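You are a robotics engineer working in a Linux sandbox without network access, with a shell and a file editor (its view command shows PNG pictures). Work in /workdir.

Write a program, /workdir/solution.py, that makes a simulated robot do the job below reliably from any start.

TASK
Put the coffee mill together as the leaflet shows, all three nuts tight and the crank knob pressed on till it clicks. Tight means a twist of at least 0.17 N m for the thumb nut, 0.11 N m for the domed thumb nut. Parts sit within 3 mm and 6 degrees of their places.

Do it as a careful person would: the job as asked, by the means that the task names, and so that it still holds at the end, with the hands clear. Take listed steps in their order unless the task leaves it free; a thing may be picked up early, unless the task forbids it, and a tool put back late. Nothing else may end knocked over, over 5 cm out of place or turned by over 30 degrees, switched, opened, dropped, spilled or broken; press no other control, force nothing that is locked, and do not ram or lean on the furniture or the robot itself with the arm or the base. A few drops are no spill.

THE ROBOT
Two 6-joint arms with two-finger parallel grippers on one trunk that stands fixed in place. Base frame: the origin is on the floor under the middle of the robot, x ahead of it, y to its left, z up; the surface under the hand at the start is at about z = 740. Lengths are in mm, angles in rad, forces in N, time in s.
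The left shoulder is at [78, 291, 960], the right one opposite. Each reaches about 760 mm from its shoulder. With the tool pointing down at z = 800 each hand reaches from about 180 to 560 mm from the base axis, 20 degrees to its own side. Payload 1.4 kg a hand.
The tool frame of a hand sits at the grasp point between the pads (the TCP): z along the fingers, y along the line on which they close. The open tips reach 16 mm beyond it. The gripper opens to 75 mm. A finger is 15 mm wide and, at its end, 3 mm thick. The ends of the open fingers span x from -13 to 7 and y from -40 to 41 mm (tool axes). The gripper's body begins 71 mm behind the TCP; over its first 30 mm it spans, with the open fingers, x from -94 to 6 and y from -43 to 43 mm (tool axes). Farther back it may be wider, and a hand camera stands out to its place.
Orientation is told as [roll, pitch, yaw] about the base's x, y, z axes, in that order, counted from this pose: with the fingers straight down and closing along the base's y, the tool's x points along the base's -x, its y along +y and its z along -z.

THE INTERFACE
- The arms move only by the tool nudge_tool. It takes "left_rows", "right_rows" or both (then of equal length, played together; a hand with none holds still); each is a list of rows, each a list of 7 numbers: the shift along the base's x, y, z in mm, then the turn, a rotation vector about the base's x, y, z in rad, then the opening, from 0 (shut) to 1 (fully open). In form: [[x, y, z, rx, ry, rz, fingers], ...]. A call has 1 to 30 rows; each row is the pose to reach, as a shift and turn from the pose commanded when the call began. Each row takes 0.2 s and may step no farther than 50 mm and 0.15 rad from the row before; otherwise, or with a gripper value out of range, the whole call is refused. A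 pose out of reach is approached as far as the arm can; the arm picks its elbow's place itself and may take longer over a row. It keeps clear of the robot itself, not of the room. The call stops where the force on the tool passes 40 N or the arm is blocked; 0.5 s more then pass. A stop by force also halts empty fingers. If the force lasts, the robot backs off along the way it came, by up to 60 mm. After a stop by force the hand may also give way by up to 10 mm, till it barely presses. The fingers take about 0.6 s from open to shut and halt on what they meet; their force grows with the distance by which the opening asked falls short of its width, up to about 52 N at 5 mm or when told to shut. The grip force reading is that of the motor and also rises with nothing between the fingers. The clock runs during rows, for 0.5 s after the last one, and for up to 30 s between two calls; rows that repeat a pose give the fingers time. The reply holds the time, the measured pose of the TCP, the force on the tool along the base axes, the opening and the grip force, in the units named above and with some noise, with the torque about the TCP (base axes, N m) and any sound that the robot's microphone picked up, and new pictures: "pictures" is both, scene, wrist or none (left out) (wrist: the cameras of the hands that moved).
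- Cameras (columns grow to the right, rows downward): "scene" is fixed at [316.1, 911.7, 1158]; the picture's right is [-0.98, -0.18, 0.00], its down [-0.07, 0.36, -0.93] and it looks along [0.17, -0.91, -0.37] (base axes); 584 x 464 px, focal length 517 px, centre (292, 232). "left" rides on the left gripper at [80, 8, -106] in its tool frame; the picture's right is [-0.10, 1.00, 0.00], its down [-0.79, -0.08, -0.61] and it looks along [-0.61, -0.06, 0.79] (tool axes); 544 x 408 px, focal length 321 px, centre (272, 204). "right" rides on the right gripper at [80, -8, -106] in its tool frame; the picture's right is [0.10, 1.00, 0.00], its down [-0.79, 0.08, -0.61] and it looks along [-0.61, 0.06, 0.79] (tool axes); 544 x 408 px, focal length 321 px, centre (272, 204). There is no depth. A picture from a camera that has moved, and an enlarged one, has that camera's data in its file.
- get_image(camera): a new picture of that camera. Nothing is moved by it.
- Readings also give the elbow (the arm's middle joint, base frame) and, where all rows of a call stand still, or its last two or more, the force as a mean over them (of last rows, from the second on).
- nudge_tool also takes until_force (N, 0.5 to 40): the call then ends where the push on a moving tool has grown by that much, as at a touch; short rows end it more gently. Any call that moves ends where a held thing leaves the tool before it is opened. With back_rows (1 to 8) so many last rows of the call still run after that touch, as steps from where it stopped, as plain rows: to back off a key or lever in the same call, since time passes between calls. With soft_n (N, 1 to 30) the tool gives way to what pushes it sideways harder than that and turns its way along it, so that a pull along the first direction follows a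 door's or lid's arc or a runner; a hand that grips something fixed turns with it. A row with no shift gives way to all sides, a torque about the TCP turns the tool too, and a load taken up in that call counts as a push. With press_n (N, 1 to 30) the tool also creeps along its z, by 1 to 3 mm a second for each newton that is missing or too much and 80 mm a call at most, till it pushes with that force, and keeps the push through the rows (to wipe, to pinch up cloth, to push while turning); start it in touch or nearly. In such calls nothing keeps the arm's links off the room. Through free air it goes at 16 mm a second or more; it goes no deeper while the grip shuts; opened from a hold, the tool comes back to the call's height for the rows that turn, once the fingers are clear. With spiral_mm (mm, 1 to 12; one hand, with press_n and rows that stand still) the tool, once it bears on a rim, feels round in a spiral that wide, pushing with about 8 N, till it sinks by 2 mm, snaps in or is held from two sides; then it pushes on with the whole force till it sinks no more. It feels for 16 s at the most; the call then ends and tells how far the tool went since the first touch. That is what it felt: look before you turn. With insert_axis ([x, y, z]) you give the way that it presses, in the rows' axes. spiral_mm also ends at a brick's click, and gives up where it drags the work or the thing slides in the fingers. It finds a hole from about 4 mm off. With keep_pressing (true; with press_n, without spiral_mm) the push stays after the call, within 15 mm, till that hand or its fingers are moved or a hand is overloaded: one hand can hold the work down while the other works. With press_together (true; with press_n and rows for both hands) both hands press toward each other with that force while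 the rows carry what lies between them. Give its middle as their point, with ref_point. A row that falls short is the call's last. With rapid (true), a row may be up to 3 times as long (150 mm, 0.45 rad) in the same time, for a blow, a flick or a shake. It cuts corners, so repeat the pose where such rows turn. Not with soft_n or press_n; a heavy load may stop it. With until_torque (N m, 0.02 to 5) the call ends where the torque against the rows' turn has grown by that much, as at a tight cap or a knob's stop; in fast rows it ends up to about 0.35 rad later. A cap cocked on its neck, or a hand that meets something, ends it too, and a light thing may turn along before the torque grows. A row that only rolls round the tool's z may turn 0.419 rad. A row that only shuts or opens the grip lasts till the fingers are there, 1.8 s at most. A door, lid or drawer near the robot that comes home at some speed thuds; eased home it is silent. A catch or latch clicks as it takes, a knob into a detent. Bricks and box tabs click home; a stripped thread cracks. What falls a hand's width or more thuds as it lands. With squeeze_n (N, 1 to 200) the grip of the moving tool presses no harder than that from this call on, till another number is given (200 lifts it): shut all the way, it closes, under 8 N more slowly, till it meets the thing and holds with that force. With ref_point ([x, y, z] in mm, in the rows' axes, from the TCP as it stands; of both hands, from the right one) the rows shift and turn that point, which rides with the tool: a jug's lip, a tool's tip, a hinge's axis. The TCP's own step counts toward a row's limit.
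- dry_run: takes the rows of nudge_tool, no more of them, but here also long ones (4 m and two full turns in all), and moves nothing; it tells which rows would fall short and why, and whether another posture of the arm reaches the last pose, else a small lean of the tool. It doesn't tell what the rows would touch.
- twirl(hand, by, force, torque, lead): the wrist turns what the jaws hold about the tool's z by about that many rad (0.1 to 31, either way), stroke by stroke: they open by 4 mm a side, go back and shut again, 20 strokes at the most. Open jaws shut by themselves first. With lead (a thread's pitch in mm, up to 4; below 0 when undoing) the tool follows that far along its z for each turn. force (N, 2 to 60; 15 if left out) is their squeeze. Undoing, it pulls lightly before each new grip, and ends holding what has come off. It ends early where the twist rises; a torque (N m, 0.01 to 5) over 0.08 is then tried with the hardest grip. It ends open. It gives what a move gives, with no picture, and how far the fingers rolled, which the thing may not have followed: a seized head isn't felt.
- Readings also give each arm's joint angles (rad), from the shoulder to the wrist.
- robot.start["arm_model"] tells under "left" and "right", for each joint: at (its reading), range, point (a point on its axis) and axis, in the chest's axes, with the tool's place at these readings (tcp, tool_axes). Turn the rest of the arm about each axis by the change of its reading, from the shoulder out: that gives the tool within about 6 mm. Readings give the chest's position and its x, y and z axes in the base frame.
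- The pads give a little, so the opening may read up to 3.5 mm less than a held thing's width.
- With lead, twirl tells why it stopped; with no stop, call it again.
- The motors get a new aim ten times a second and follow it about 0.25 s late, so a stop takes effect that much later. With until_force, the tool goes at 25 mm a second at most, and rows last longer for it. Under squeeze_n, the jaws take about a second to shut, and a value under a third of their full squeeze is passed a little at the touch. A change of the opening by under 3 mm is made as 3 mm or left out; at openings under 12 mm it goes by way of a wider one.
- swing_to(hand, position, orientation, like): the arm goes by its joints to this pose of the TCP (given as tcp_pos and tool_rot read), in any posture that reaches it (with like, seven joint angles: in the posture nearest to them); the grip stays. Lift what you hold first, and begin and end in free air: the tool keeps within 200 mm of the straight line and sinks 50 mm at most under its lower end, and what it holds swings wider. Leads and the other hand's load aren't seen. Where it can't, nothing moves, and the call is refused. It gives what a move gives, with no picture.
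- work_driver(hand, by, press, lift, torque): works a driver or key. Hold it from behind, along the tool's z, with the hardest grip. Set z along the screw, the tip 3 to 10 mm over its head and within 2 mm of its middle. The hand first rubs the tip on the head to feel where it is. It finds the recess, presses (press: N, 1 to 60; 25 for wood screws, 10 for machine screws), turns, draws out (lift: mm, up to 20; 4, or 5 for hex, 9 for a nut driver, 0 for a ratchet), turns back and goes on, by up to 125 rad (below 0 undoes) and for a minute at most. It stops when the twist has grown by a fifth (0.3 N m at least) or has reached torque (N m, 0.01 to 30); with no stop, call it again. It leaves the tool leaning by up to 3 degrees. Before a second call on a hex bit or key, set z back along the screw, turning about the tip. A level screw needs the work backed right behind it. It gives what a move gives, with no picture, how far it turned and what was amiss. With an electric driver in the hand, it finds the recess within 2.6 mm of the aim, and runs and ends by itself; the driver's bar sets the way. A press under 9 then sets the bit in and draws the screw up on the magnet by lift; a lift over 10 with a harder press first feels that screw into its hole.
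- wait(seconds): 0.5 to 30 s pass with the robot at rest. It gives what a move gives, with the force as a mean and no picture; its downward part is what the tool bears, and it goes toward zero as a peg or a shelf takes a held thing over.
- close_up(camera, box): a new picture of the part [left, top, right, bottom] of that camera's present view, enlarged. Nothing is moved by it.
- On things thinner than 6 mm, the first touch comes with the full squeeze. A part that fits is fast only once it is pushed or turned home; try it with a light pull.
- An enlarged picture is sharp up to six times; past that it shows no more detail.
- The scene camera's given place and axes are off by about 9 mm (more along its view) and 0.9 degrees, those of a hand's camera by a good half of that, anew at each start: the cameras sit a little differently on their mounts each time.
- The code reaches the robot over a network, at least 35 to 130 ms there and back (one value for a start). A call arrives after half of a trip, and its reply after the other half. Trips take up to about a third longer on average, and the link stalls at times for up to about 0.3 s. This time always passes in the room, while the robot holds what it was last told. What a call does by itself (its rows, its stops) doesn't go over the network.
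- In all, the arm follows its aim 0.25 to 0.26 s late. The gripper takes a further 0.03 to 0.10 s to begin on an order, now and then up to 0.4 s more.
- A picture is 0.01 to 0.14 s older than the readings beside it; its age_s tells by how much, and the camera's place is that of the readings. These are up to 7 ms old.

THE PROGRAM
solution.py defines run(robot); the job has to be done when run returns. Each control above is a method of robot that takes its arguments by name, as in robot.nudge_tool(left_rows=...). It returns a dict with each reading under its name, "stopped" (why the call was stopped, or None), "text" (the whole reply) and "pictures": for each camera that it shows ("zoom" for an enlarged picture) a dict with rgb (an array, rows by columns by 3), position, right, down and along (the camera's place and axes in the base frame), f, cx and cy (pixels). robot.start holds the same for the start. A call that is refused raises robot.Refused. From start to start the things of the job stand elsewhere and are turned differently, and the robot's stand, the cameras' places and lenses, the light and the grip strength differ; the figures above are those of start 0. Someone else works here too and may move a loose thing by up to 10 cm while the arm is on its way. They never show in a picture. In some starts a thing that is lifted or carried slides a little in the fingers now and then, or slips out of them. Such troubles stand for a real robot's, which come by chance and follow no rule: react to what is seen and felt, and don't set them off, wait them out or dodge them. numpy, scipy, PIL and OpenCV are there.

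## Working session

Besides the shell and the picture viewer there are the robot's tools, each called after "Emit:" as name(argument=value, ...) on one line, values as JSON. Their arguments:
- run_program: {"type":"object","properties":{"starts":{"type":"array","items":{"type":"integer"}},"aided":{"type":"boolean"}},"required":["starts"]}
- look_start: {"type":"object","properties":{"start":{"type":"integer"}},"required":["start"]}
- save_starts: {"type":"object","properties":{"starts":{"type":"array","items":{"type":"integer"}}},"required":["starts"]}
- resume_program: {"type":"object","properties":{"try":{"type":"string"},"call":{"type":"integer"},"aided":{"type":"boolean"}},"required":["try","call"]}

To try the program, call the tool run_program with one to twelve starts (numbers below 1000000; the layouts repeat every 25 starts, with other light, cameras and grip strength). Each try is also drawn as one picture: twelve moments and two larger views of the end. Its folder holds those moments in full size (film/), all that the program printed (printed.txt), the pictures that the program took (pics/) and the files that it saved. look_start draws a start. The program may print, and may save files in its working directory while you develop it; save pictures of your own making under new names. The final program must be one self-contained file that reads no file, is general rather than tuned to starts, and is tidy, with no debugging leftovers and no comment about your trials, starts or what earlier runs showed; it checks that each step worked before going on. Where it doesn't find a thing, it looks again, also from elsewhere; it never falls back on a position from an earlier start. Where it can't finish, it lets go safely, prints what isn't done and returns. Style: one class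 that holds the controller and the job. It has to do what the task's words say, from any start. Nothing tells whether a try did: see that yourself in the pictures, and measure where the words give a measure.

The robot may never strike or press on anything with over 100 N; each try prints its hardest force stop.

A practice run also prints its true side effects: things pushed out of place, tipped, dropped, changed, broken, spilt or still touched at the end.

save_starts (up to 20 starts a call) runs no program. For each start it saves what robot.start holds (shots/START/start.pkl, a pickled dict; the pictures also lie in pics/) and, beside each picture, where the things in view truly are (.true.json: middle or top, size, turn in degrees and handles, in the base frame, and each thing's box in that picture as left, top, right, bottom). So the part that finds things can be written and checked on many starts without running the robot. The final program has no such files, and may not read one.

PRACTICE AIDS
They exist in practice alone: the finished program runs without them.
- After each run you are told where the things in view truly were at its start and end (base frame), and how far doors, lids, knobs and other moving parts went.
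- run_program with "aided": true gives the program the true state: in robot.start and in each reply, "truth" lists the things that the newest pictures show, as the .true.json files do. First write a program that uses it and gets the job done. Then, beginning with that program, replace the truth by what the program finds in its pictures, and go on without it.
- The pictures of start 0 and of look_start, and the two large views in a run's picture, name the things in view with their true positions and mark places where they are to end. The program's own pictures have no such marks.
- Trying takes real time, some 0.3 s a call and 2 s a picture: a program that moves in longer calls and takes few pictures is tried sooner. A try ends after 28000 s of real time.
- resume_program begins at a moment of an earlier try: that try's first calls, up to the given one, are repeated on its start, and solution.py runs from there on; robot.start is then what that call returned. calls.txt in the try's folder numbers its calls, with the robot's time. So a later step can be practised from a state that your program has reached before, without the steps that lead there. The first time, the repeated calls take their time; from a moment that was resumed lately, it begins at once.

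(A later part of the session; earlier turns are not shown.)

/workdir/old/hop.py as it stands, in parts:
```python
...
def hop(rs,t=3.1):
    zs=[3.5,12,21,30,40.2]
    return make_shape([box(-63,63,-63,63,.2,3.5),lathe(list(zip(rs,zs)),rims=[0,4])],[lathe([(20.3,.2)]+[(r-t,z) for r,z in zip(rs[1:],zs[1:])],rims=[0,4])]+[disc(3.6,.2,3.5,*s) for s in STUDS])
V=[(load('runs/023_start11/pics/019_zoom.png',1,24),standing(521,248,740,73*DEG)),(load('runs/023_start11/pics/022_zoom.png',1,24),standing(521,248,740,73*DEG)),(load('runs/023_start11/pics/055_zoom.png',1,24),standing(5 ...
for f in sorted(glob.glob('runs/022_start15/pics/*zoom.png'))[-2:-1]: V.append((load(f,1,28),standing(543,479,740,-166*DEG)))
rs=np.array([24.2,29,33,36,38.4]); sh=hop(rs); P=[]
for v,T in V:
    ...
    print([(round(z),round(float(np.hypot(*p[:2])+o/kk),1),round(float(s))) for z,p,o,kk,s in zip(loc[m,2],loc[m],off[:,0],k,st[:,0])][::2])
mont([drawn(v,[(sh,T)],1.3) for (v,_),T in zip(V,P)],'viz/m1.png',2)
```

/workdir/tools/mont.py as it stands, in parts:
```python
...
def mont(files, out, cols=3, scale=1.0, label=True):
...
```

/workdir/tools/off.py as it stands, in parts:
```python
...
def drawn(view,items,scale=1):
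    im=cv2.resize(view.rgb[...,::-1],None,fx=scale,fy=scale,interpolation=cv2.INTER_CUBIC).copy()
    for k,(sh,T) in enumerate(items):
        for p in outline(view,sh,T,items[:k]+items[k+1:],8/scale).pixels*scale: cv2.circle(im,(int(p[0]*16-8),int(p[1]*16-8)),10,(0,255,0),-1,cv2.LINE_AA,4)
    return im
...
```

View /workdir/viz/m1.png

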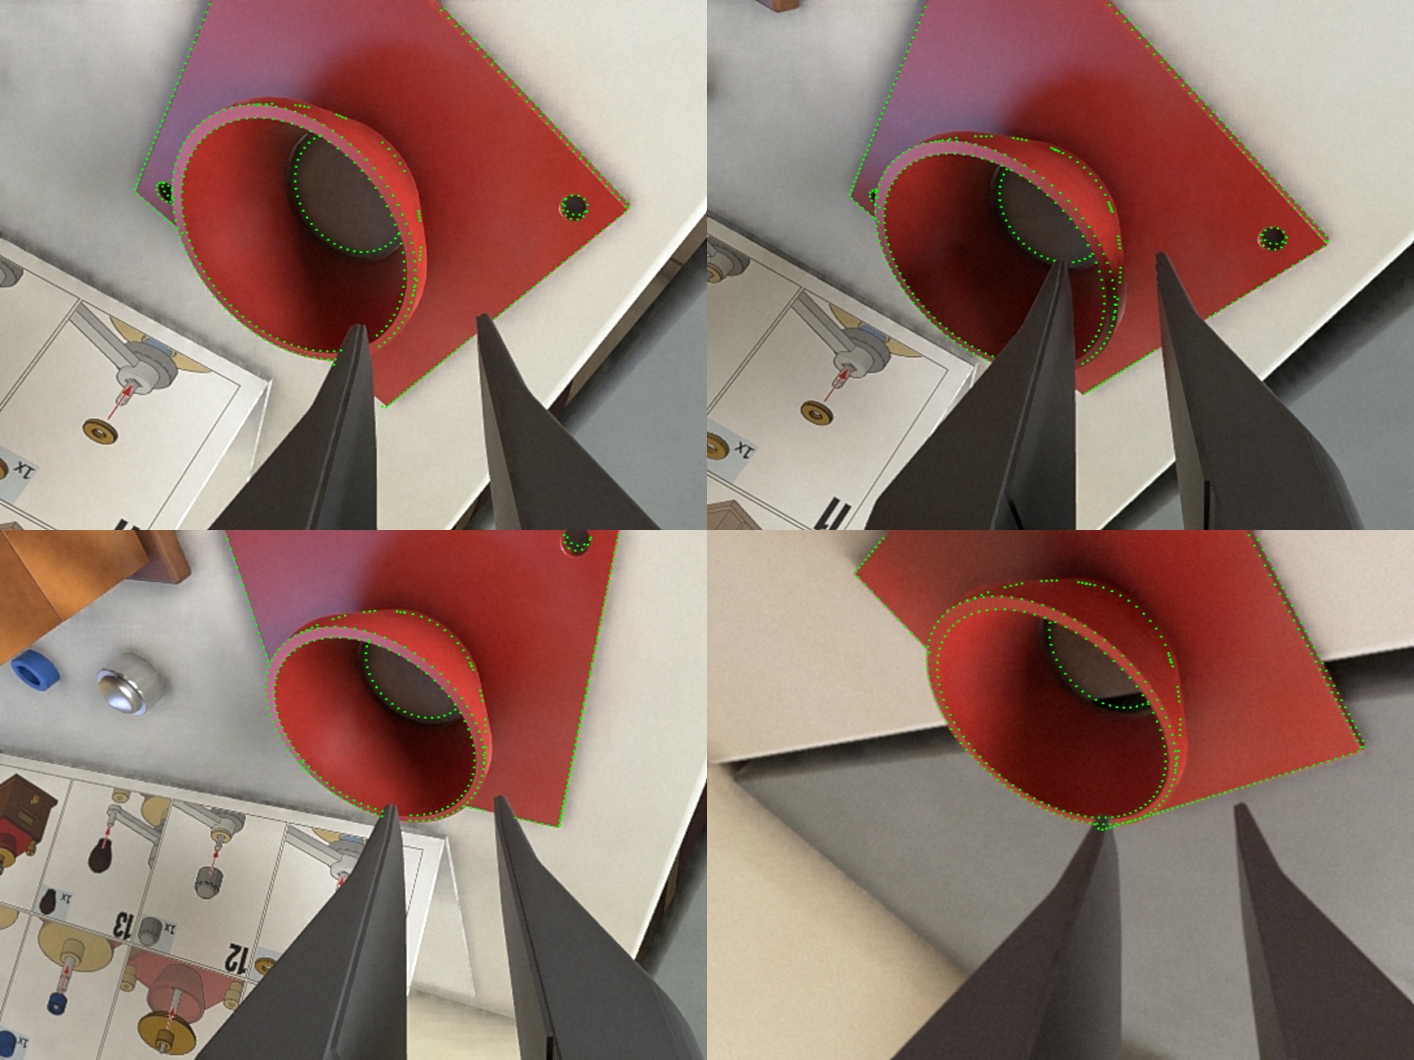

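```bash
cd /workdir && python3 - <<'E'
s=open('old/hop.py').read()
s=s.replace("zs=[3.5,12,21,30,40.2]","zs=[3.5,12,22,31,40.2]").replace("[24.2,29,33,36,38.4]","[26,30,34.5,38.3,38.4]").replace("(20.3,.2)","(21.5,.2)")
s=s.replace("mont([drawn(v,[(sh,T)],1.3) for (v,_),T in zip(V,P)],'viz/m1.png',2)","mont([drawn(v,[(sh,T)],2.2)[100:800,250:950] for (v,_),T in zip(V,P)][:2]+[cv2.resize(cv2.imread(f'runs/023_start11/pics/0{n}_zoom.png')[80:360,130:410],(700,700),interpolation=cv2.INTER_CUBIC) for n in (46,64)],'viz/m1.png',2,.75)")
open('old/hop.py','w').write(s)
E
python3 old/hop.py
```

```text
(512.5,243.8,744.2 yaw 72.2 tilt 1.0,0.4) 0.7507936507936508
(513.9,244.4,743.6 yaw 72.1 tilt 1.3,0.1) 0.7756849315068494
(522.8,234.2,742.5 yaw 85.7 tilt 0.8,0.5) 0.8745098039215686
(544.3,476.3,753.6 yaw -167.6 tilt -3.2,-2.7) 0.7793594306049823
[(6, 27.2, 32), (8, 28.4, 37), (11, 29.7, 37), (7, 27.5, 25), (10, 28.7, 26), (13, 30.3, 32), (16, 31.8, 35), (20, 33.3, 33), (13, 29.9, 27), (16, 31.3, 24), (20, 32.7, 24), (23, 34.7, 34), (26, 36.0, 33), (29, 37.3, 34), (23, 34.1, 24), (26, 35.3, 25), (29, 36.6, 19), (32, 35.3, 37), (36, 35.9, 34), (32, 37.7, 21), (36, 38.1, 14)]
[(6, 27.1, 23), (8, 28.4, 25), (11, 29.7, 24), (7, 27.3, 22), (10, 28.6, 25), (13, 30.4, 23), (16, 31.9, 24), (20, 33.3, 21), (13, 29.8, 22), (16, 31.2, 21), (20, 32.6, 21), (23, 34.7, 12), (26, 33.8, 5), (29, 37.0, 5), (23, 34.0, 11), (26, 35.1, 17), (29, 36.4, 23), (32, 38.5, 34), (36, 39.0, 23), (32, 37.4, 32), (36, 38.0, 13)]
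[(6, 27.3, 34), (9, 28.8, 35), (6, 27.1, 23), (9, 28.6, 20), (13, 30.2, 32), (16, 31.7, 31), (20, 33.1, 33), (13, 29.9, 23), (16, 31.5, 22), (20, 32.9, 21), (23, 34.6, 32), (26, 36.2, 31), (30, 37.7, 30), (25, 34.8, 15), (28, 36.4, 24), (32, 34.6, 35), (36, 35.4, 39), (32, 37.6, 30), (36, 35.0, 34)]
[(6, 27.4, 14), (9, 28.9, 18), (6, 27.0, 18), (9, 28.5, 17), (13, 30.4, 15), (16, 31.8, 13), (20, 33.4, 10), (13, 29.9, 14), (16, 31.4, 12), (20, 32.8, 13), (23, 34.7, 9), (26, 36.0, 10), (29, 37.3, 9), (23, 34.2, 10), (26, 35.5, 7), (29, 36.6, 6), (32, 34.5, 23), (36, 35.5, 27), (32, 37.3, 10), (36, 38.2, 13)]
```

View /workdir/viz/m1.png

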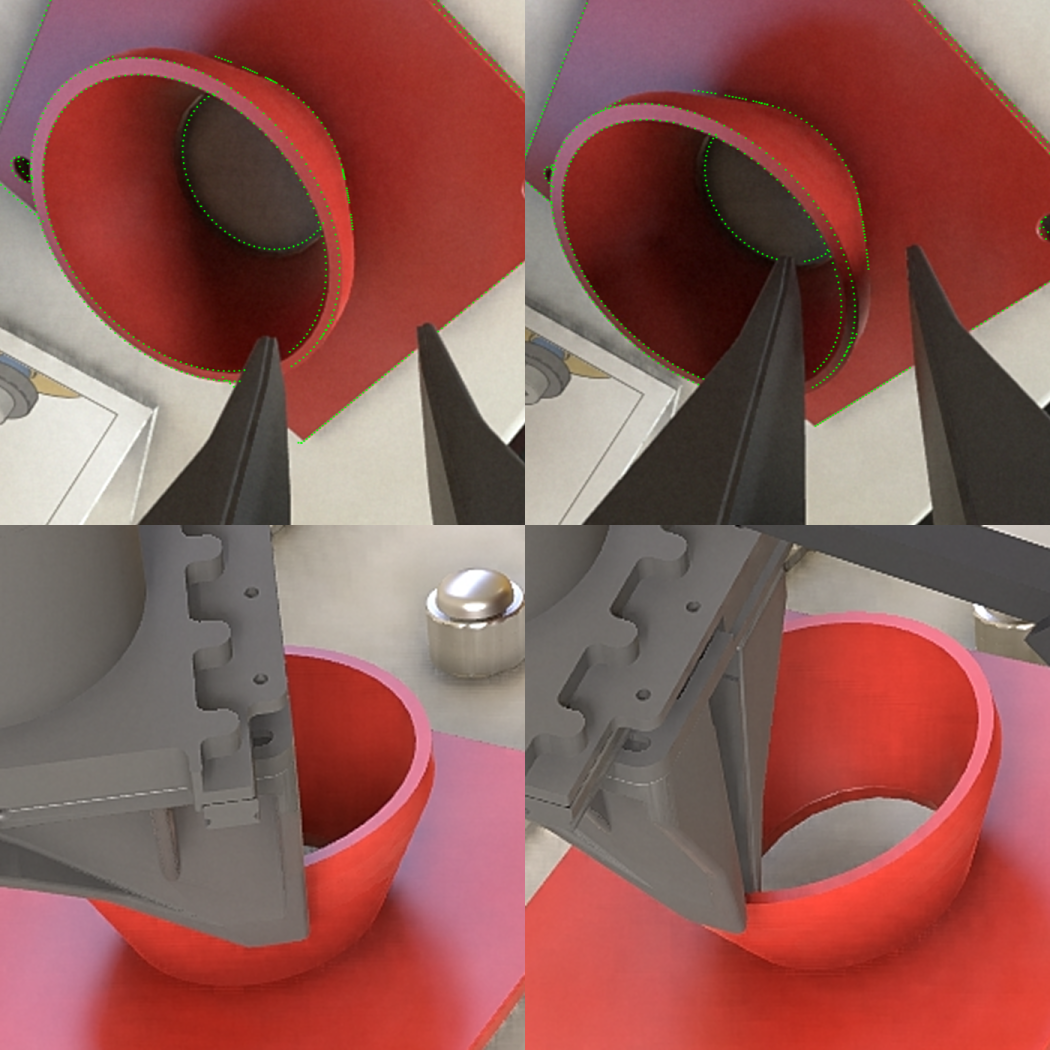

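```bash
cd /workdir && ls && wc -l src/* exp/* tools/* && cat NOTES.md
```

```text
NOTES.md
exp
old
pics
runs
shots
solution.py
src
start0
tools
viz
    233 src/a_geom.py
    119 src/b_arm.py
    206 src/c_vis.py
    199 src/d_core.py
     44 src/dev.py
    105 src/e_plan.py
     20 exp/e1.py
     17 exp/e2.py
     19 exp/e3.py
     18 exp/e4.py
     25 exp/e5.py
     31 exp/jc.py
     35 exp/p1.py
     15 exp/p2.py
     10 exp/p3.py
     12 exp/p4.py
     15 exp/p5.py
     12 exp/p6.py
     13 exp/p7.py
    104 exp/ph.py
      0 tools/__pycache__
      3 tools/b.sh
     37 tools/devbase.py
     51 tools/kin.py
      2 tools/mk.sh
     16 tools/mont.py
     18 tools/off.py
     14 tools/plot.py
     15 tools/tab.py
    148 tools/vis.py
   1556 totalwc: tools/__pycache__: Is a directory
```

```bash
cd /workdir && cat src/a_geom.py src/b_arm.py
```

```text
"""Put the coffee mill together.

The parts are found by fitting their outlines to the hand cameras' pictures, and the same
pictures calibrate the arms.  Lengths are in mm, angles in rad, poses are 4 x 4 matrices.
"""
import functools
import itertools
import math
from types import SimpleNamespace as Record

import cv2
import numpy as np
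from scipy.spatial import ConvexHull, cKDTree
from scipy.spatial.transform import Rotation

TABLE = 740.0
DEG = math.pi / 180


# ---------------------------------------------------------------- poses

def shift(x=0.0, y=0.0, z=0.0):
    pose = np.eye(4)
    pose[:3, 3] = x, y, z
    return pose


def turn(axis, angle):
    """A turn about the x, y or z axis (0, 1 or 2)."""
    i, j = (axis + 1) % 3, (axis + 2) % 3
    pose = np.eye(4)
    pose[i, i] = pose[j, j] = math.cos(angle)
    pose[j, i] = math.sin(angle)
    pose[i, j] = -pose[j, i]
    return pose


def placed(position, rotation):
    pose = shift(*position)
    pose[:3, :3] = rotation
    return pose


def standing(x, y, z, yaw=0.0):
    return shift(x, y, z) @ turn(2, yaw)


def inverse(pose):
    return placed(-pose[:3, :3].T @ pose[:3, 3], pose[:3, :3].T)


def carry(pose, points):
    return np.asarray(points, float) @ pose[:3, :3].T + pose[:3, 3]


def displaced(pose, twist):
    """The pose after a shift and a turn about its own origin, both in the outer axes."""
    rotation = cv2.Rodrigues(np.array(twist[3:], float))[0]
    return placed(pose[:3, 3] + twist[:3], rotation @ pose[:3, :3])


def twist_between(start, end):
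    rotation = Rotation.from_matrix(end[:3, :3] @ start[:3, :3].T).as_rotvec()
    return np.r_[end[:3, 3] - start[:3, 3], rotation]


def raised(pose, height):
    return shift(z=height) @ pose


def yaw_of(pose):
    return math.atan2(pose[1, 0] - pose[0, 1], pose[0, 0] + pose[1, 1])


def lean_of(pose):
    return math.acos(np.clip(pose[2, 2], -1, 1))


def upright(pose):
    return standing(*pose[:3, 3], yaw_of(pose))


def wrapped(angle, period=2 * math.pi):
    return (angle + period / 2) % period - period / 2


def length(vector):
    return float(np.linalg.norm(vector))


def both_axes(rotation):
    """Turns twists, where the rotation turns vectors."""
    return np.kron(np.eye(2), rotation)


def pointing(yaw=0.0, pitch=0.0, roll=0.0):
    """A hand's orientation: fingers down at zero, swung away from the camera by pitch."""
    return turn(2, yaw) @ turn(1, -pitch) @ turn(0, roll) @ turn(1, math.pi)


# ---------------------------------------------------------------- solids

def box(x0, x1, y0, y1, z0, z1):
    return Record(round=False, low=np.array([x0, y0, z0], float), high=np.array([x1, y1, z1], float))


def lathe(profile, frame=np.eye(4), rims=None):
    """A solid of revolution from (radius, z) pairs; rims names those that are sharp edges."""
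    r, z = np.array(profile, float).T
    return Record(round=True, r=r, z=z, frame=frame, rims=range(len(r)) if rims is None else rims)


def disc(radius, z0, z1, x=0.0, y=0.0):
    return lathe([(radius, z0), (radius, z1)], shift(x, y))


def inside(solid, points, margin):
    if not solid.round:
        return ((points > solid.low - margin) & (points < solid.high + margin)).all(-1)
    local = carry(inverse(solid.frame), points)
    z = local[..., 2]
    near = np.hypot(local[..., 0], local[..., 1]) < np.interp(z, solid.z, solid.r) + margin
    return near & (z > solid.z[0] - margin) & (z < solid.z[-1] + margin)


def filled(shape, points, margin=-0.15):
    result = np.zeros(points.shape[:-1], bool)
    for solid in shape.solids:
        result |= inside(solid, points, margin)
    for hole in shape.holes:
        result &= ~inside(hole, points, -margin)
    return result


def segment(a, b, step):
    """Points along a straight edge, and its direction at each."""
    size = length(b - a)
    count = round(size / step)
    share = (np.arange(count) + 0.5) / max(count, 1)
    return a + (b - a) * share[:, None], np.tile((b - a) / max(size, 1e-9), (count, 1))


def circle(radius, z, step):
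    angle = np.linspace(0, 2 * math.pi, max(12, int(2 * math.pi * radius / step)), endpoint=False)
    cos, sin = np.cos(angle), np.sin(angle)
    return np.c_[radius * cos, radius * sin, np.full(len(angle), z)], np.c_[-sin, cos, 0 * cos]


def solid_edges(solid, eye, step):
    """The sharp edges of a solid and, if an eye is given, its contours as seen from there."""
    if not solid.round:
        corners = [np.array(c) for c in itertools.product(*zip(solid.low, solid.high))]
        return [segment(a, b, step) for a, b in itertools.combinations(corners, 2) if (a != b).sum() == 1]
    r, z = solid.r, solid.z
    found = [circle(r[i], z[i], step) for i in solid.rims]
    if eye is not None:
        eye = carry(inverse(solid.frame), eye)
        for i in np.flatnonzero(np.diff(z) > 0.5):
            cos = (r[i] + (r[i + 1] - r[i]) / (z[i + 1] - z[i]) * (eye[2] - z[i])) / (length(eye[:2]) + 1e-6)
            for side in (-1, 1) if abs(cos) < 1 else ():
                angle = math.atan2(eye[1], eye[0]) + side * math.acos(cos)
                out = np.array([math.cos(angle), math.sin(angle)])
                found.append(segment(np.r_[out * r[i], z[i]], np.r_[out * r[i + 1], z[i + 1]], step))
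    return [(carry(solid.frame, p), d @ solid.frame[:3, :3].T) for p, d in found]


def shape_edges(shape, eye, step):
    found = [e for s in shape.solids for e in solid_edges(s, eye, step)]
    found += [e for s in shape.holes for e in solid_edges(s, None, step)]
    return np.concatenate([e[0] for e in found]), np.concatenate([e[1] for e in found])


def solid_skin(solid, step):
    """Points all over the surface of a solid."""
    def spread(a, b):
        return np.linspace(a, b, 2 + int(np.linalg.norm(np.subtract(b, a)) / step))
    if not solid.round:
        grid = np.stack(np.meshgrid(*map(spread, solid.low, solid.high)), -1).reshape(-1, 3)
        return grid[~inside(solid, grid, -0.01)]
    profile = np.c_[np.r_[0, solid.r, 0], np.r_[solid.z[0], solid.z, solid.z[-1]]]
    rings = [circle(r, z, step)[0] for a, b in zip(profile, profile[1:]) for r, z in spread(a, b)[1:]]
    return carry(solid.frame, np.concatenate(rings))


def make_shape(solids, holes=(), step=4.0):
    shape = Record(solids=list(solids), holes=list(holes))
    skin = np.concatenate([solid_skin(s, step) for s in shape.solids + shape.holes])
    shape.skin = skin[filled(shape, skin, 0.05)]
    shape.low, shape.high = shape.skin.min(0), shape.skin.max(0)
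    shape.middle = (shape.low + shape.high) / 2
    shape.reach = np.linalg.norm(shape.skin - shape.middle, axis=1).max() + 1
    shape.radius = np.linalg.norm(shape.skin[:, :2], axis=1).max()
    return shape


# ---------------------------------------------------------------- the mill's parts

STUDS = [(52.5, 52.5), (-52.5, -52.5)]
FRONTWARD = shift(z=23) @ turn(0, math.pi / 2)
CRANK_ARM = 84.5
SHAPES = {
    'case': make_shape(
        [box(-73, 73, -73, 73, 0.2, 8.8), box(-65, 65, -65, 65, 8.8, 89)]
        + [disc(2.9, 89, 107.5, *stud) for stud in STUDS],
        [box(-30.4, 30.4, -65, 32, 8.8, 51), disc(22.5, 74.5, 89), disc(5.7, 55, 74.5)], step=5),
    'drawer': make_shape(
        [box(-29, 29, -33, 62, 0.3, 39.5), box(-35, 35, -40, -33, 0.3, 46.3),
         lathe([(3.7, 40), (3.7, 53.5)], FRONTWARD), lathe([(8.5, 53.5), (8.5, 61.7)], FRONTWARD)],
        [box(-25, 25, -33, 58.5, 4, 39.5)]),
    'ring': make_shape([disc(21.9, 0.3, 23.7)], [lathe([(14.4, 0.3), (14.4, 20.8), (17.5, 23.7)])]),
    'spindle': make_shape(
        [disc(4.9, 0.3, 17), lathe([(13.7, 17), (7.5, 37.3)]), disc(4.9, 37.3, 102.5),
         box(-3.4, 3.4, -3.4, 3.4, 102.5, 113.2), disc(3, 113.2, 129.6)], step=3),
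    'hopper': make_shape(
        [box(-63, 63, -63, 63, 0.2, 3.5), lathe([(24.2, 3.5), (38.4, 40.2)])],
        [lathe([(20.3, 0.2), (35.3, 40.2)])] + [disc(3.6, 0.2, 3.5, *stud) for stud in STUDS]),
    'nut': make_shape([disc(7.9, 0.3, 12.4), disc(11, 12.4, 23.7)], [disc(3.2, 0.3, 23.7)], step=3),
    'lid': make_shape([disc(30, 0.3, 5.6), disc(39.5, 5.6, 9.2), disc(10.9, 9.2, 22)], [disc(5.5, 0.3, 22)]),
    'bush': make_shape([disc(9, 0.5, 9.5)], [disc(5.55, 0.5, 9.5)], step=3),
    'wheel': make_shape([disc(18, 0.5, 7.5)], [disc(5.55, 0.5, 7.5)]),
    'crank': make_shape(
        [disc(10.8, 0.3, 10), box(8, 79, -5.5, 5.5, 0.3, 6), disc(8.9, 0.3, 6.3, CRANK_ARM),
         disc(3.9, 6.3, 20.8, CRANK_ARM)], [box(-3.8, 3.8, -3.8, 3.8, 0.3, 10)], step=3),
    'washer': make_shape([disc(10, 0.5, 2.5)], [disc(3.55, 0.5, 2.5)], step=3),
    'dome': make_shape(
        [disc(12, 0.3, 14.4), lathe([(9.4, 14.4), (8.2, 18.5), (5, 22), (0.1, 23)], rims=[0])], step=3),
    'knob': make_shape(
        [lathe([(9.1, 0.3), (8.5, 7), (13.7, 14), (15.3, 20), (14.6, 26), (10.9, 31), (7.6, 33.2)],
               rims=[0, 6])], step=3),
    'block': make_shape([box(-25, 25, -76, 24, 0.3, 25), box(-3.5, 3.5, -67, -37, 25, 33)]),
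}


# ---------------------------------------------------------------- the arms

AXES = [2, 1, 1, 1, 0, 2]
LINKS = [shift(20, 0, 0), shift(0, 0, 264), shift(245, 0, 60), shift(0, 0, -74), np.eye(4),
         shift(-44, 0, -166.3) @ turn(1, math.pi)]
LOWEST = np.array([-2.5, -1.536, -1.536, -3.107, -1.536, -2.06])
HIGHEST = np.array([2.5, 2.059, 1.483, -0.035, 1.536, 2.06])
# How far a joint's aim must lead it, forward and backward, before friction lets it follow.
LEAD_UP = np.array([6, 13, 12.5, 9, 9.3, 6.6]) * 1e-3
LEAD_DOWN = np.array([6.3, 21, 14, 10, 6.6, 6]) * 1e-3
# Backlash between a joint's reading and its link; gravity takes up most of it in the middle joints.
PLAY = np.array([4, 0, 1, 1, 3, 2]) * 1e-3
# An arm's calibration: shift and tilt of its foot, zero of each joint, place of the camera.
CALIBRATION_MEAN = np.r_[0, 0, 0, 0, -0.015, np.zeros(12)]
CALIBRATION_SPREAD = np.r_[[6] * 3, [0.012] * 2, [0.03] * 6, [4.5] * 3, [0.005] * 3]


def joint_frames(foot, angles):
    """The frame of each joint, and last that of the tool."""
    frames = [foot]
    for axis, angle, link in zip(AXES, angles, LINKS):
        frames.append(frames[-1] @ turn(axis, angle) @ link)
    return frames


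def joint_angles(foot, tool):
    """The angles that put the tool at this pose, and how far they stay inside their range."""
    wrist = inverse(foot) @ tool @ inverse(LINKS[5])
    x, y, z = wrist[:3, 3]
    swing = math.atan2(y, x)
    r = turn(2, -swing) @ wrist
    pitch = math.atan2(r[0, 2], r[2, 2])
    out, up = math.hypot(x, y) - 20 + 74 * math.sin(pitch), z + 74 * math.cos(pitch)
    upper, fore, span = 264, math.hypot(245, 60), math.hypot(out, up)
    cos = (span ** 2 - upper ** 2 - fore ** 2) / (2 * upper * fore)
    bend = math.acos(max(-1, min(1, cos)))
    shoulder = math.atan2(out, up) - math.atan2(fore * math.sin(bend), upper + fore * math.cos(bend))
    elbow = bend - math.atan2(245, 60)
    angles = np.array([swing, shoulder, elbow, pitch - shoulder - elbow,
                       -math.asin(max(-1, min(1, r[1, 2]))), math.atan2(r[1, 0], r[1, 1])])
    room = min((angles - LOWEST).min(), (HIGHEST - angles).min(), (bend - 0.3) / 2)
    return angles, room


def joint_effects(frames, point):
    """The twist of a point on the hand for a turn of each joint, as columns."""
    axes = np.array([f[:3, axis] for f, axis in zip(frames, AXES)])
    pivots = np.array([f[:3, 3] for f in frames[:6]])
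    return np.r_[np.cross(axes, point - pivots).T, axes.T]


def rigid_effects(pivot, axes, point):
    """The twist of a point for shifts along, and turns about, axes through a pivot, as columns."""
    return np.block([[axes, np.cross(axes.T, point - pivot).T], [np.zeros((3, 3)), axes]])


def true_foot(arm):
    return displaced(arm.foot, np.r_[arm.calibration[:5], 0])


def camera_mount(arm):
    return displaced(arm.mount, arm.calibration[11:])


def link_angles(arm, readings, push):
    return readings + arm.calibration[5:11] - PLAY * push


def body_distance(points):
    """The least distance from the points to the robot's platform and the feet of its arms."""
    x, y, z = points[:, 0], np.abs(points[:, 1]), points[:, 2]
    platform = np.linalg.norm(np.maximum([x - 160, y - 430, z - 838], 0), axis=0)
    foot = np.linalg.norm(np.maximum([np.hypot(x - 60, y - 300) - 55, z - 973], 0), axis=0)
    return min(platform.min(), foot.min())


@functools.lru_cache(maxsize=None)
def hand_hulls(opening):
    """The hand as convex pieces in the tool frame: corner points and face planes of each."""
    def slab(x0, x1, y0, y1, z0, z1):
        return list(itertools.product((x0, x1), (y0, y1), (z0, z1)))
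    # Sections of a finger: z, far edge, and thickness at the near and at the far edge.
    sections = [(15.5, -4.5, 2.3, 2.3), (-12.7, -28, 7.5, 5), (-36, -50, 17, 8), (-49, -94, 23, 12),
                (-57, -94, 23, 23)]
    pieces = []
    for side in (-1, 1):
        for pair in zip(sections, sections[1:]):
            pieces.append([(x, side * (opening / 2 + w), z) for z, far, near_w, far_w in pair
                           for x, w in ((8, 0), (8, near_w), (far, 0), (far, far_w))])
    pieces += [slab(-96, 8, -44, 44, -90, -57), slab(-94, -10, -35, 35, -200, -90),
               slab(-10, 99, -24, 24, -126, -88)]
    return [Record(corners=np.array(p, float), planes=np.unique(ConvexHull(p).equations.round(5), axis=0))
            for p in pieces]


def hull_distance(hulls, points):
    """The least distance, or a little less, from the pieces to any of the points."""
    least = 60.0
    for hull in hulls:
        low, high = hull.corners.min(0) - least, hull.corners.max(0) + least
        near = points[((points > low - 1) & (points < high + 1)).all(1)]
        if len(near):
            least = min(least, max(0.0, (near @ hull.planes[:, :3].T + hull.planes[:, 3]).max(1).min()))
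    return least


def behind_hulls(hulls, points, eye, margin):
    """Which of the points one of the pieces hides from the eye."""
    hidden = np.zeros(len(points), bool)
    for hull in hulls:
        at_point = points @ hull.planes[:, :3].T + hull.planes[:, 3] - margin
        rate = hull.planes[:, :3] @ eye + hull.planes[:, 3] - margin - at_point
        crossing = -at_point / np.where(np.abs(rate) < 1e-9, 1e-9, rate)
        enter = np.where(rate < 0, crossing, 0).max(1)
        leave = np.where(rate >= 0, crossing, 1).min(1)
        hidden |= np.maximum(enter, 0) < np.minimum(leave, 1)
    return hidden
```

```bash
cd /workdir && cat src/c_vis.py
```

```text
# ---------------------------------------------------------------- pictures

MARCH = np.r_[0.6, 1.2, 2, np.arange(3, 230, 2.5)]
FINGER_WIRE = np.array([(7.7, 2, 15.3), (7.7, 7.4, -12.7), (7.9, 22.4, -49.2), (8, 0, 15),
                        (-5.5, 0, 13.3), (-45.6, 1.8, -33.4)])


def make_view(picture, camera, tool, opening):
    """A hand camera's picture, with the poses of the camera and of the hand that hides part of it."""
    rgb = np.asarray(picture['rgb'])
    image = cv2.GaussianBlur(np.sqrt(rgb.astype(np.float32) * 255 + 400), (0, 0), 0.7)
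    return Record(rgb=rgb, image=image, f=picture['f'], centre=np.array([picture['cx'], picture['cy']]),
                  size=np.array(rgb.shape[1::-1]), camera=camera, tool=tool, opening=opening,
                  hulls=hand_hulls(round(opening))[:-1], field=None)


def project(view, points):
    local = carry(inverse(view.camera), points)
    return local[..., :2] / np.maximum(local[..., 2:], 1) * view.f + view.centre


def sight_lines(view, pixels):
    flat = (np.asarray(pixels, float) - view.centre) / view.f
    return np.concatenate([flat, np.ones(flat.shape[:-1] + (1,))], -1) @ view.camera[:3, :3].T


def on_level(view, pixels, z):
    lines = sight_lines(view, pixels)
    return view.camera[:3, 3] + lines * ((z - view.camera[2, 3]) / np.minimum(lines[..., 2:], -1e-3))


def sample(image, pixels):
    pixels = np.atleast_2d(pixels - 0.5).astype(np.float32)
    return cv2.remap(image, pixels[..., 0], pixels[..., 1], cv2.INTER_LINEAR, borderMode=cv2.BORDER_REPLICATE)


def behind_shape(shape, pose, points, eye):
    back = inverse(pose)
    points = carry(back, points)
    lines = carry(back, eye) - points
    lines /= np.linalg.norm(lines, axis=1)[:, None]
    along = ((shape.middle - points) * lines).sum(1)
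    miss = np.linalg.norm(points + lines * along[:, None] - shape.middle, axis=1)
    hidden = (miss < shape.reach) & (along > -shape.reach)
    if hidden.any():
        steps = np.maximum(along[hidden] - shape.reach, 0)[:, None] + MARCH[MARCH < 2 * shape.reach]
        hidden[hidden] = filled(shape, points[hidden, None] + lines[hidden, None] * steps[..., None]).any(1)
    return hidden


def in_sight(view, points, blockers):
    """Which points show in the picture, past the hand and the (shape, pose) pairs."""
    pixels = project(view, points)
    seen = ((pixels > 3) & (pixels < view.size - 3)).all(1)
    eye, back = view.camera[:3, 3], inverse(view.tool)
    seen[seen] = ~behind_hulls(view.hulls, carry(back, points[seen]), carry(back, eye), 0.7)
    for shape, pose in blockers:
        seen[seen] = ~behind_shape(shape, pose, points[seen], eye)
    return seen


def edge_normals(view, points, directions):
    """Where edge points lie in the picture, the edges' normals there, and the pixels per mm along them."""
    pixels = project(view, points)
    along = (project(view, points + 0.05 * directions) - pixels) / 0.05
    stretch = np.linalg.norm(along, axis=1) + 1e-9
    return pixels, np.c_[-along[:, 1], along[:, 0]] / stretch[:, None], stretch


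def outline(view, shape, pose, others=(), spacing=4.0):
    """The edge points of a shape that should show, about `spacing` pixels apart."""
    eye = view.camera[:3, 3]
    scale = view.f / length(carry(pose, shape.middle) - eye)
    points, directions = shape_edges(shape, carry(inverse(pose), eye), spacing / scale)
    points, directions = carry(pose, points), directions @ pose[:3, :3].T
    pixels, normals, stretch = edge_normals(view, points, directions)
    seen = stretch > 0.2 * scale
    seen[seen] = in_sight(view, points[seen], [(shape, pose), *others])
    return Record(points=points[seen], pixels=pixels[seen], normals=normals[seen], scale=scale)


def edges_across(view, pixels, normals, width):
    """The three strongest edges within `width` pixels along each normal: offsets and strengths."""
    steps = np.arange(-width - 2, width + 3)
    line = pixels[:, None] + normals[:, None] * steps[:, None]
    aside = np.c_[normals[:, 1], -normals[:, 0]][:, None]
    profile = sum(sample(view.image, line + k * aside) for k in (-1.5, 0, 1.5)) / 3
    slope = np.linalg.norm(profile[:, 2:] - profile[:, :-2], axis=2) / 2
    before, here, after = slope[:, :-2], slope[:, 1:-1], slope[:, 2:]
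    strength = np.where((here > before) & (here >= after), here, 0)
    offset = steps[2:-2] + 0.5 * (before - after) / np.minimum(before - 2 * here + after, -1e-6) * (strength > 0)
    best = np.argsort(-strength, 1)[:, :3]
    return np.take_along_axis(offset, best, 1), np.take_along_axis(strength, best, 1)


def pixel_effects(view, points, pixels, normals, origin):
    """How far each edge point moves along its normal for a twist about the origin."""
    depth = carry(inverse(view.camera), points)[:, 2:]
    slant = -((pixels - view.centre) / view.f * normals).sum(1)
    push = np.c_[normals, slant] * view.f / depth @ view.camera[:3, :3].T
    return np.c_[push, np.cross(points - origin, push)]


def match_edges(effects, offsets, strengths, stiffness, pull, width, blur):
    """The twist that best lays the edge points on edges, against a spring that holds the prior."""
    twist = np.zeros(effects.shape[1])
    rows = np.arange(len(effects))
    for spread in np.geomspace(max(width * 0.6, blur), max(width * 0.25, blur), 7):
        miss = offsets - (effects @ twist)[:, None]
        fitness = np.clip((strengths - 1) / 8, 0, 1) ** 0.7 / (1 + (miss / spread) ** 2) ** 2
        best = fitness.argmax(1)
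        weight = fitness[rows, best] / (2 * blur) ** 2
        information = effects.T @ (effects * weight[:, None])
        twist = np.linalg.solve(information + stiffness, effects.T @ (weight * offsets[rows, best]) + pull)
    hits = (np.abs(offsets - (effects @ twist)[:, None]) < 1.6 * blur) & (strengths > 2)
    return twist, information, hits.any(1)


def refine(view, shape, pose, spread, others=(), widths=(3, 1.5, 0.8), prior=None):
    """Fit a shape's pose to the picture, searching the given widths (mm) in turn.

    spread is the doubt, in the prior pose's own axes, of its three shifts and three turns.
    """
    prior = pose if prior is None else prior
    axes = both_axes(prior[:3, :3])
    stiffness = axes @ np.diag(np.array(spread, float) ** -2) @ axes.T
    for width in widths:
        edge = outline(view, shape, pose, others)
        if len(edge.points) < 10:
            return Record(pose=pose, support=0.0, count=0, information=np.zeros((6, 6)))
        width, blur = max(2, round(width * edge.scale)), max(0.75, 0.22 * edge.scale)
        effects = pixel_effects(view, edge.points, edge.pixels, edge.normals, pose[:3, 3])
        twist, information, hits = match_edges(effects, *edges_across(view, edge.pixels, edge.normals, width),
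                                               stiffness, stiffness @ twist_between(pose, prior), width, blur)
        pose = displaced(pose, twist)
    return Record(pose=pose, support=hits.mean(), count=len(hits), information=information)


def edge_field(image, blur):
    """Edge direction at each pixel as a double angle, of length near one at any clear edge."""
    dx, dy = cv2.Sobel(image, cv2.CV_32F, 1, 0) / 8, cv2.Sobel(image, cv2.CV_32F, 0, 1) / 8
    cos, sin = (dx * dx - dy * dy).sum(2), (2 * dx * dy).sum(2)
    return cv2.GaussianBlur(np.dstack([cos, sin]) / (np.hypot(cos, sin) + 12)[..., None], (0, 0), blur)


def doubled(normals):
    return np.c_[normals[:, 0] ** 2 - normals[:, 1] ** 2, 2 * normals[:, 0] * normals[:, 1]]


def seek(view, shape, pose, radius, others=()):
    """Slide a shape across the line of sight, by up to `radius` mm, to where it best meets edges."""
    edge = outline(view, shape, pose, others)
    if len(edge.points) < 10:
        return pose
    if view.field is None:
        view.field = edge_field(view.image, max(1.2, 0.4 * edge.scale))
    reach = int(radius * edge.scale) + 1
    field = np.pad(view.field, ((reach, reach), (reach, reach), (0, 0)))
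    score = np.zeros((2 * reach + 1, 2 * reach + 1), np.float32)
    for (u, v), direction in zip(edge.pixels.astype(int), doubled(edge.normals).astype(np.float32)):
        score += field[v:v + 2 * reach + 1, u:u + 2 * reach + 1] @ direction
    step = np.array(cv2.minMaxLoc(score)[3]) - reach
    depth = carry(inverse(view.camera), edge.points)[:, 2].mean()
    return shift(*view.camera[:3, :2] @ step * depth / view.f) @ pose


def finger_edges(opening, camera_y):
    """Points on the fingers' edges that the hand's own camera sees, with their directions."""
    found = []
    for side in (-1, 1):
        wire = FINGER_WIRE * (1, side, 1) + (0, side * opening / 2, 0)
        runs = [(0, 1), (1, 2)] + [(3, 4), (4, 5)] * int(side * camera_y < opening / 2 - 6)
        found += [segment(0.93 * wire[a] + 0.07 * wire[b], 0.13 * wire[a] + 0.87 * wire[b], 1.5) for a, b in runs]
    return np.concatenate([f[0] for f in found]), np.concatenate([f[1] for f in found])


def fit_mount(views, mount):
    """Where the camera sits on the hand, from pictures of its fingers at several openings."""
    wires = [finger_edges(view.opening, mount[1, 3]) for view in views]
    grid = np.stack(np.meshgrid(*[np.arange(-14, 14.1, 1.0)] * 3), -1).reshape(-1, 3)
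    score = -(grid ** 2).sum(1) / 100
    for view, (points, directions) in zip(views, wires):
        view.camera = mount
        normals = edge_normals(view, points[::2], directions[::2])[1]
        seen = sample(edge_field(view.image, 1.2), project(view, points[::2] - grid[:, None]))
        score += (seen * doubled(normals)).sum((1, 2))
    twist = np.r_[grid[score.argmax()], 0, 0, 0]
    stiffness = np.diag(CALIBRATION_SPREAD[11:] ** -2)
    for width in (4, 3, 2, 2):
        parts = []
        for view, (points, directions) in zip(views, wires):
            view.camera = displaced(mount, twist)
            pixels, normals, _ = edge_normals(view, points, directions)
            parts.append((-pixel_effects(view, points, pixels, normals, view.camera[:3, 3]),
                          *edges_across(view, pixels, normals, width)))
        step, information, hits = match_edges(*map(np.concatenate, zip(*parts)), stiffness, -stiffness @ twist,
                                              width, 0.75)
        twist = twist + step
    return Record(twist=twist, information=information, support=hits.mean())


def loosened(information, spread):
    """The information that is left of a fit when errors of this size come on top."""
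    return np.linalg.solve(np.eye(6) + information @ np.diag(np.square(spread)), information)
```

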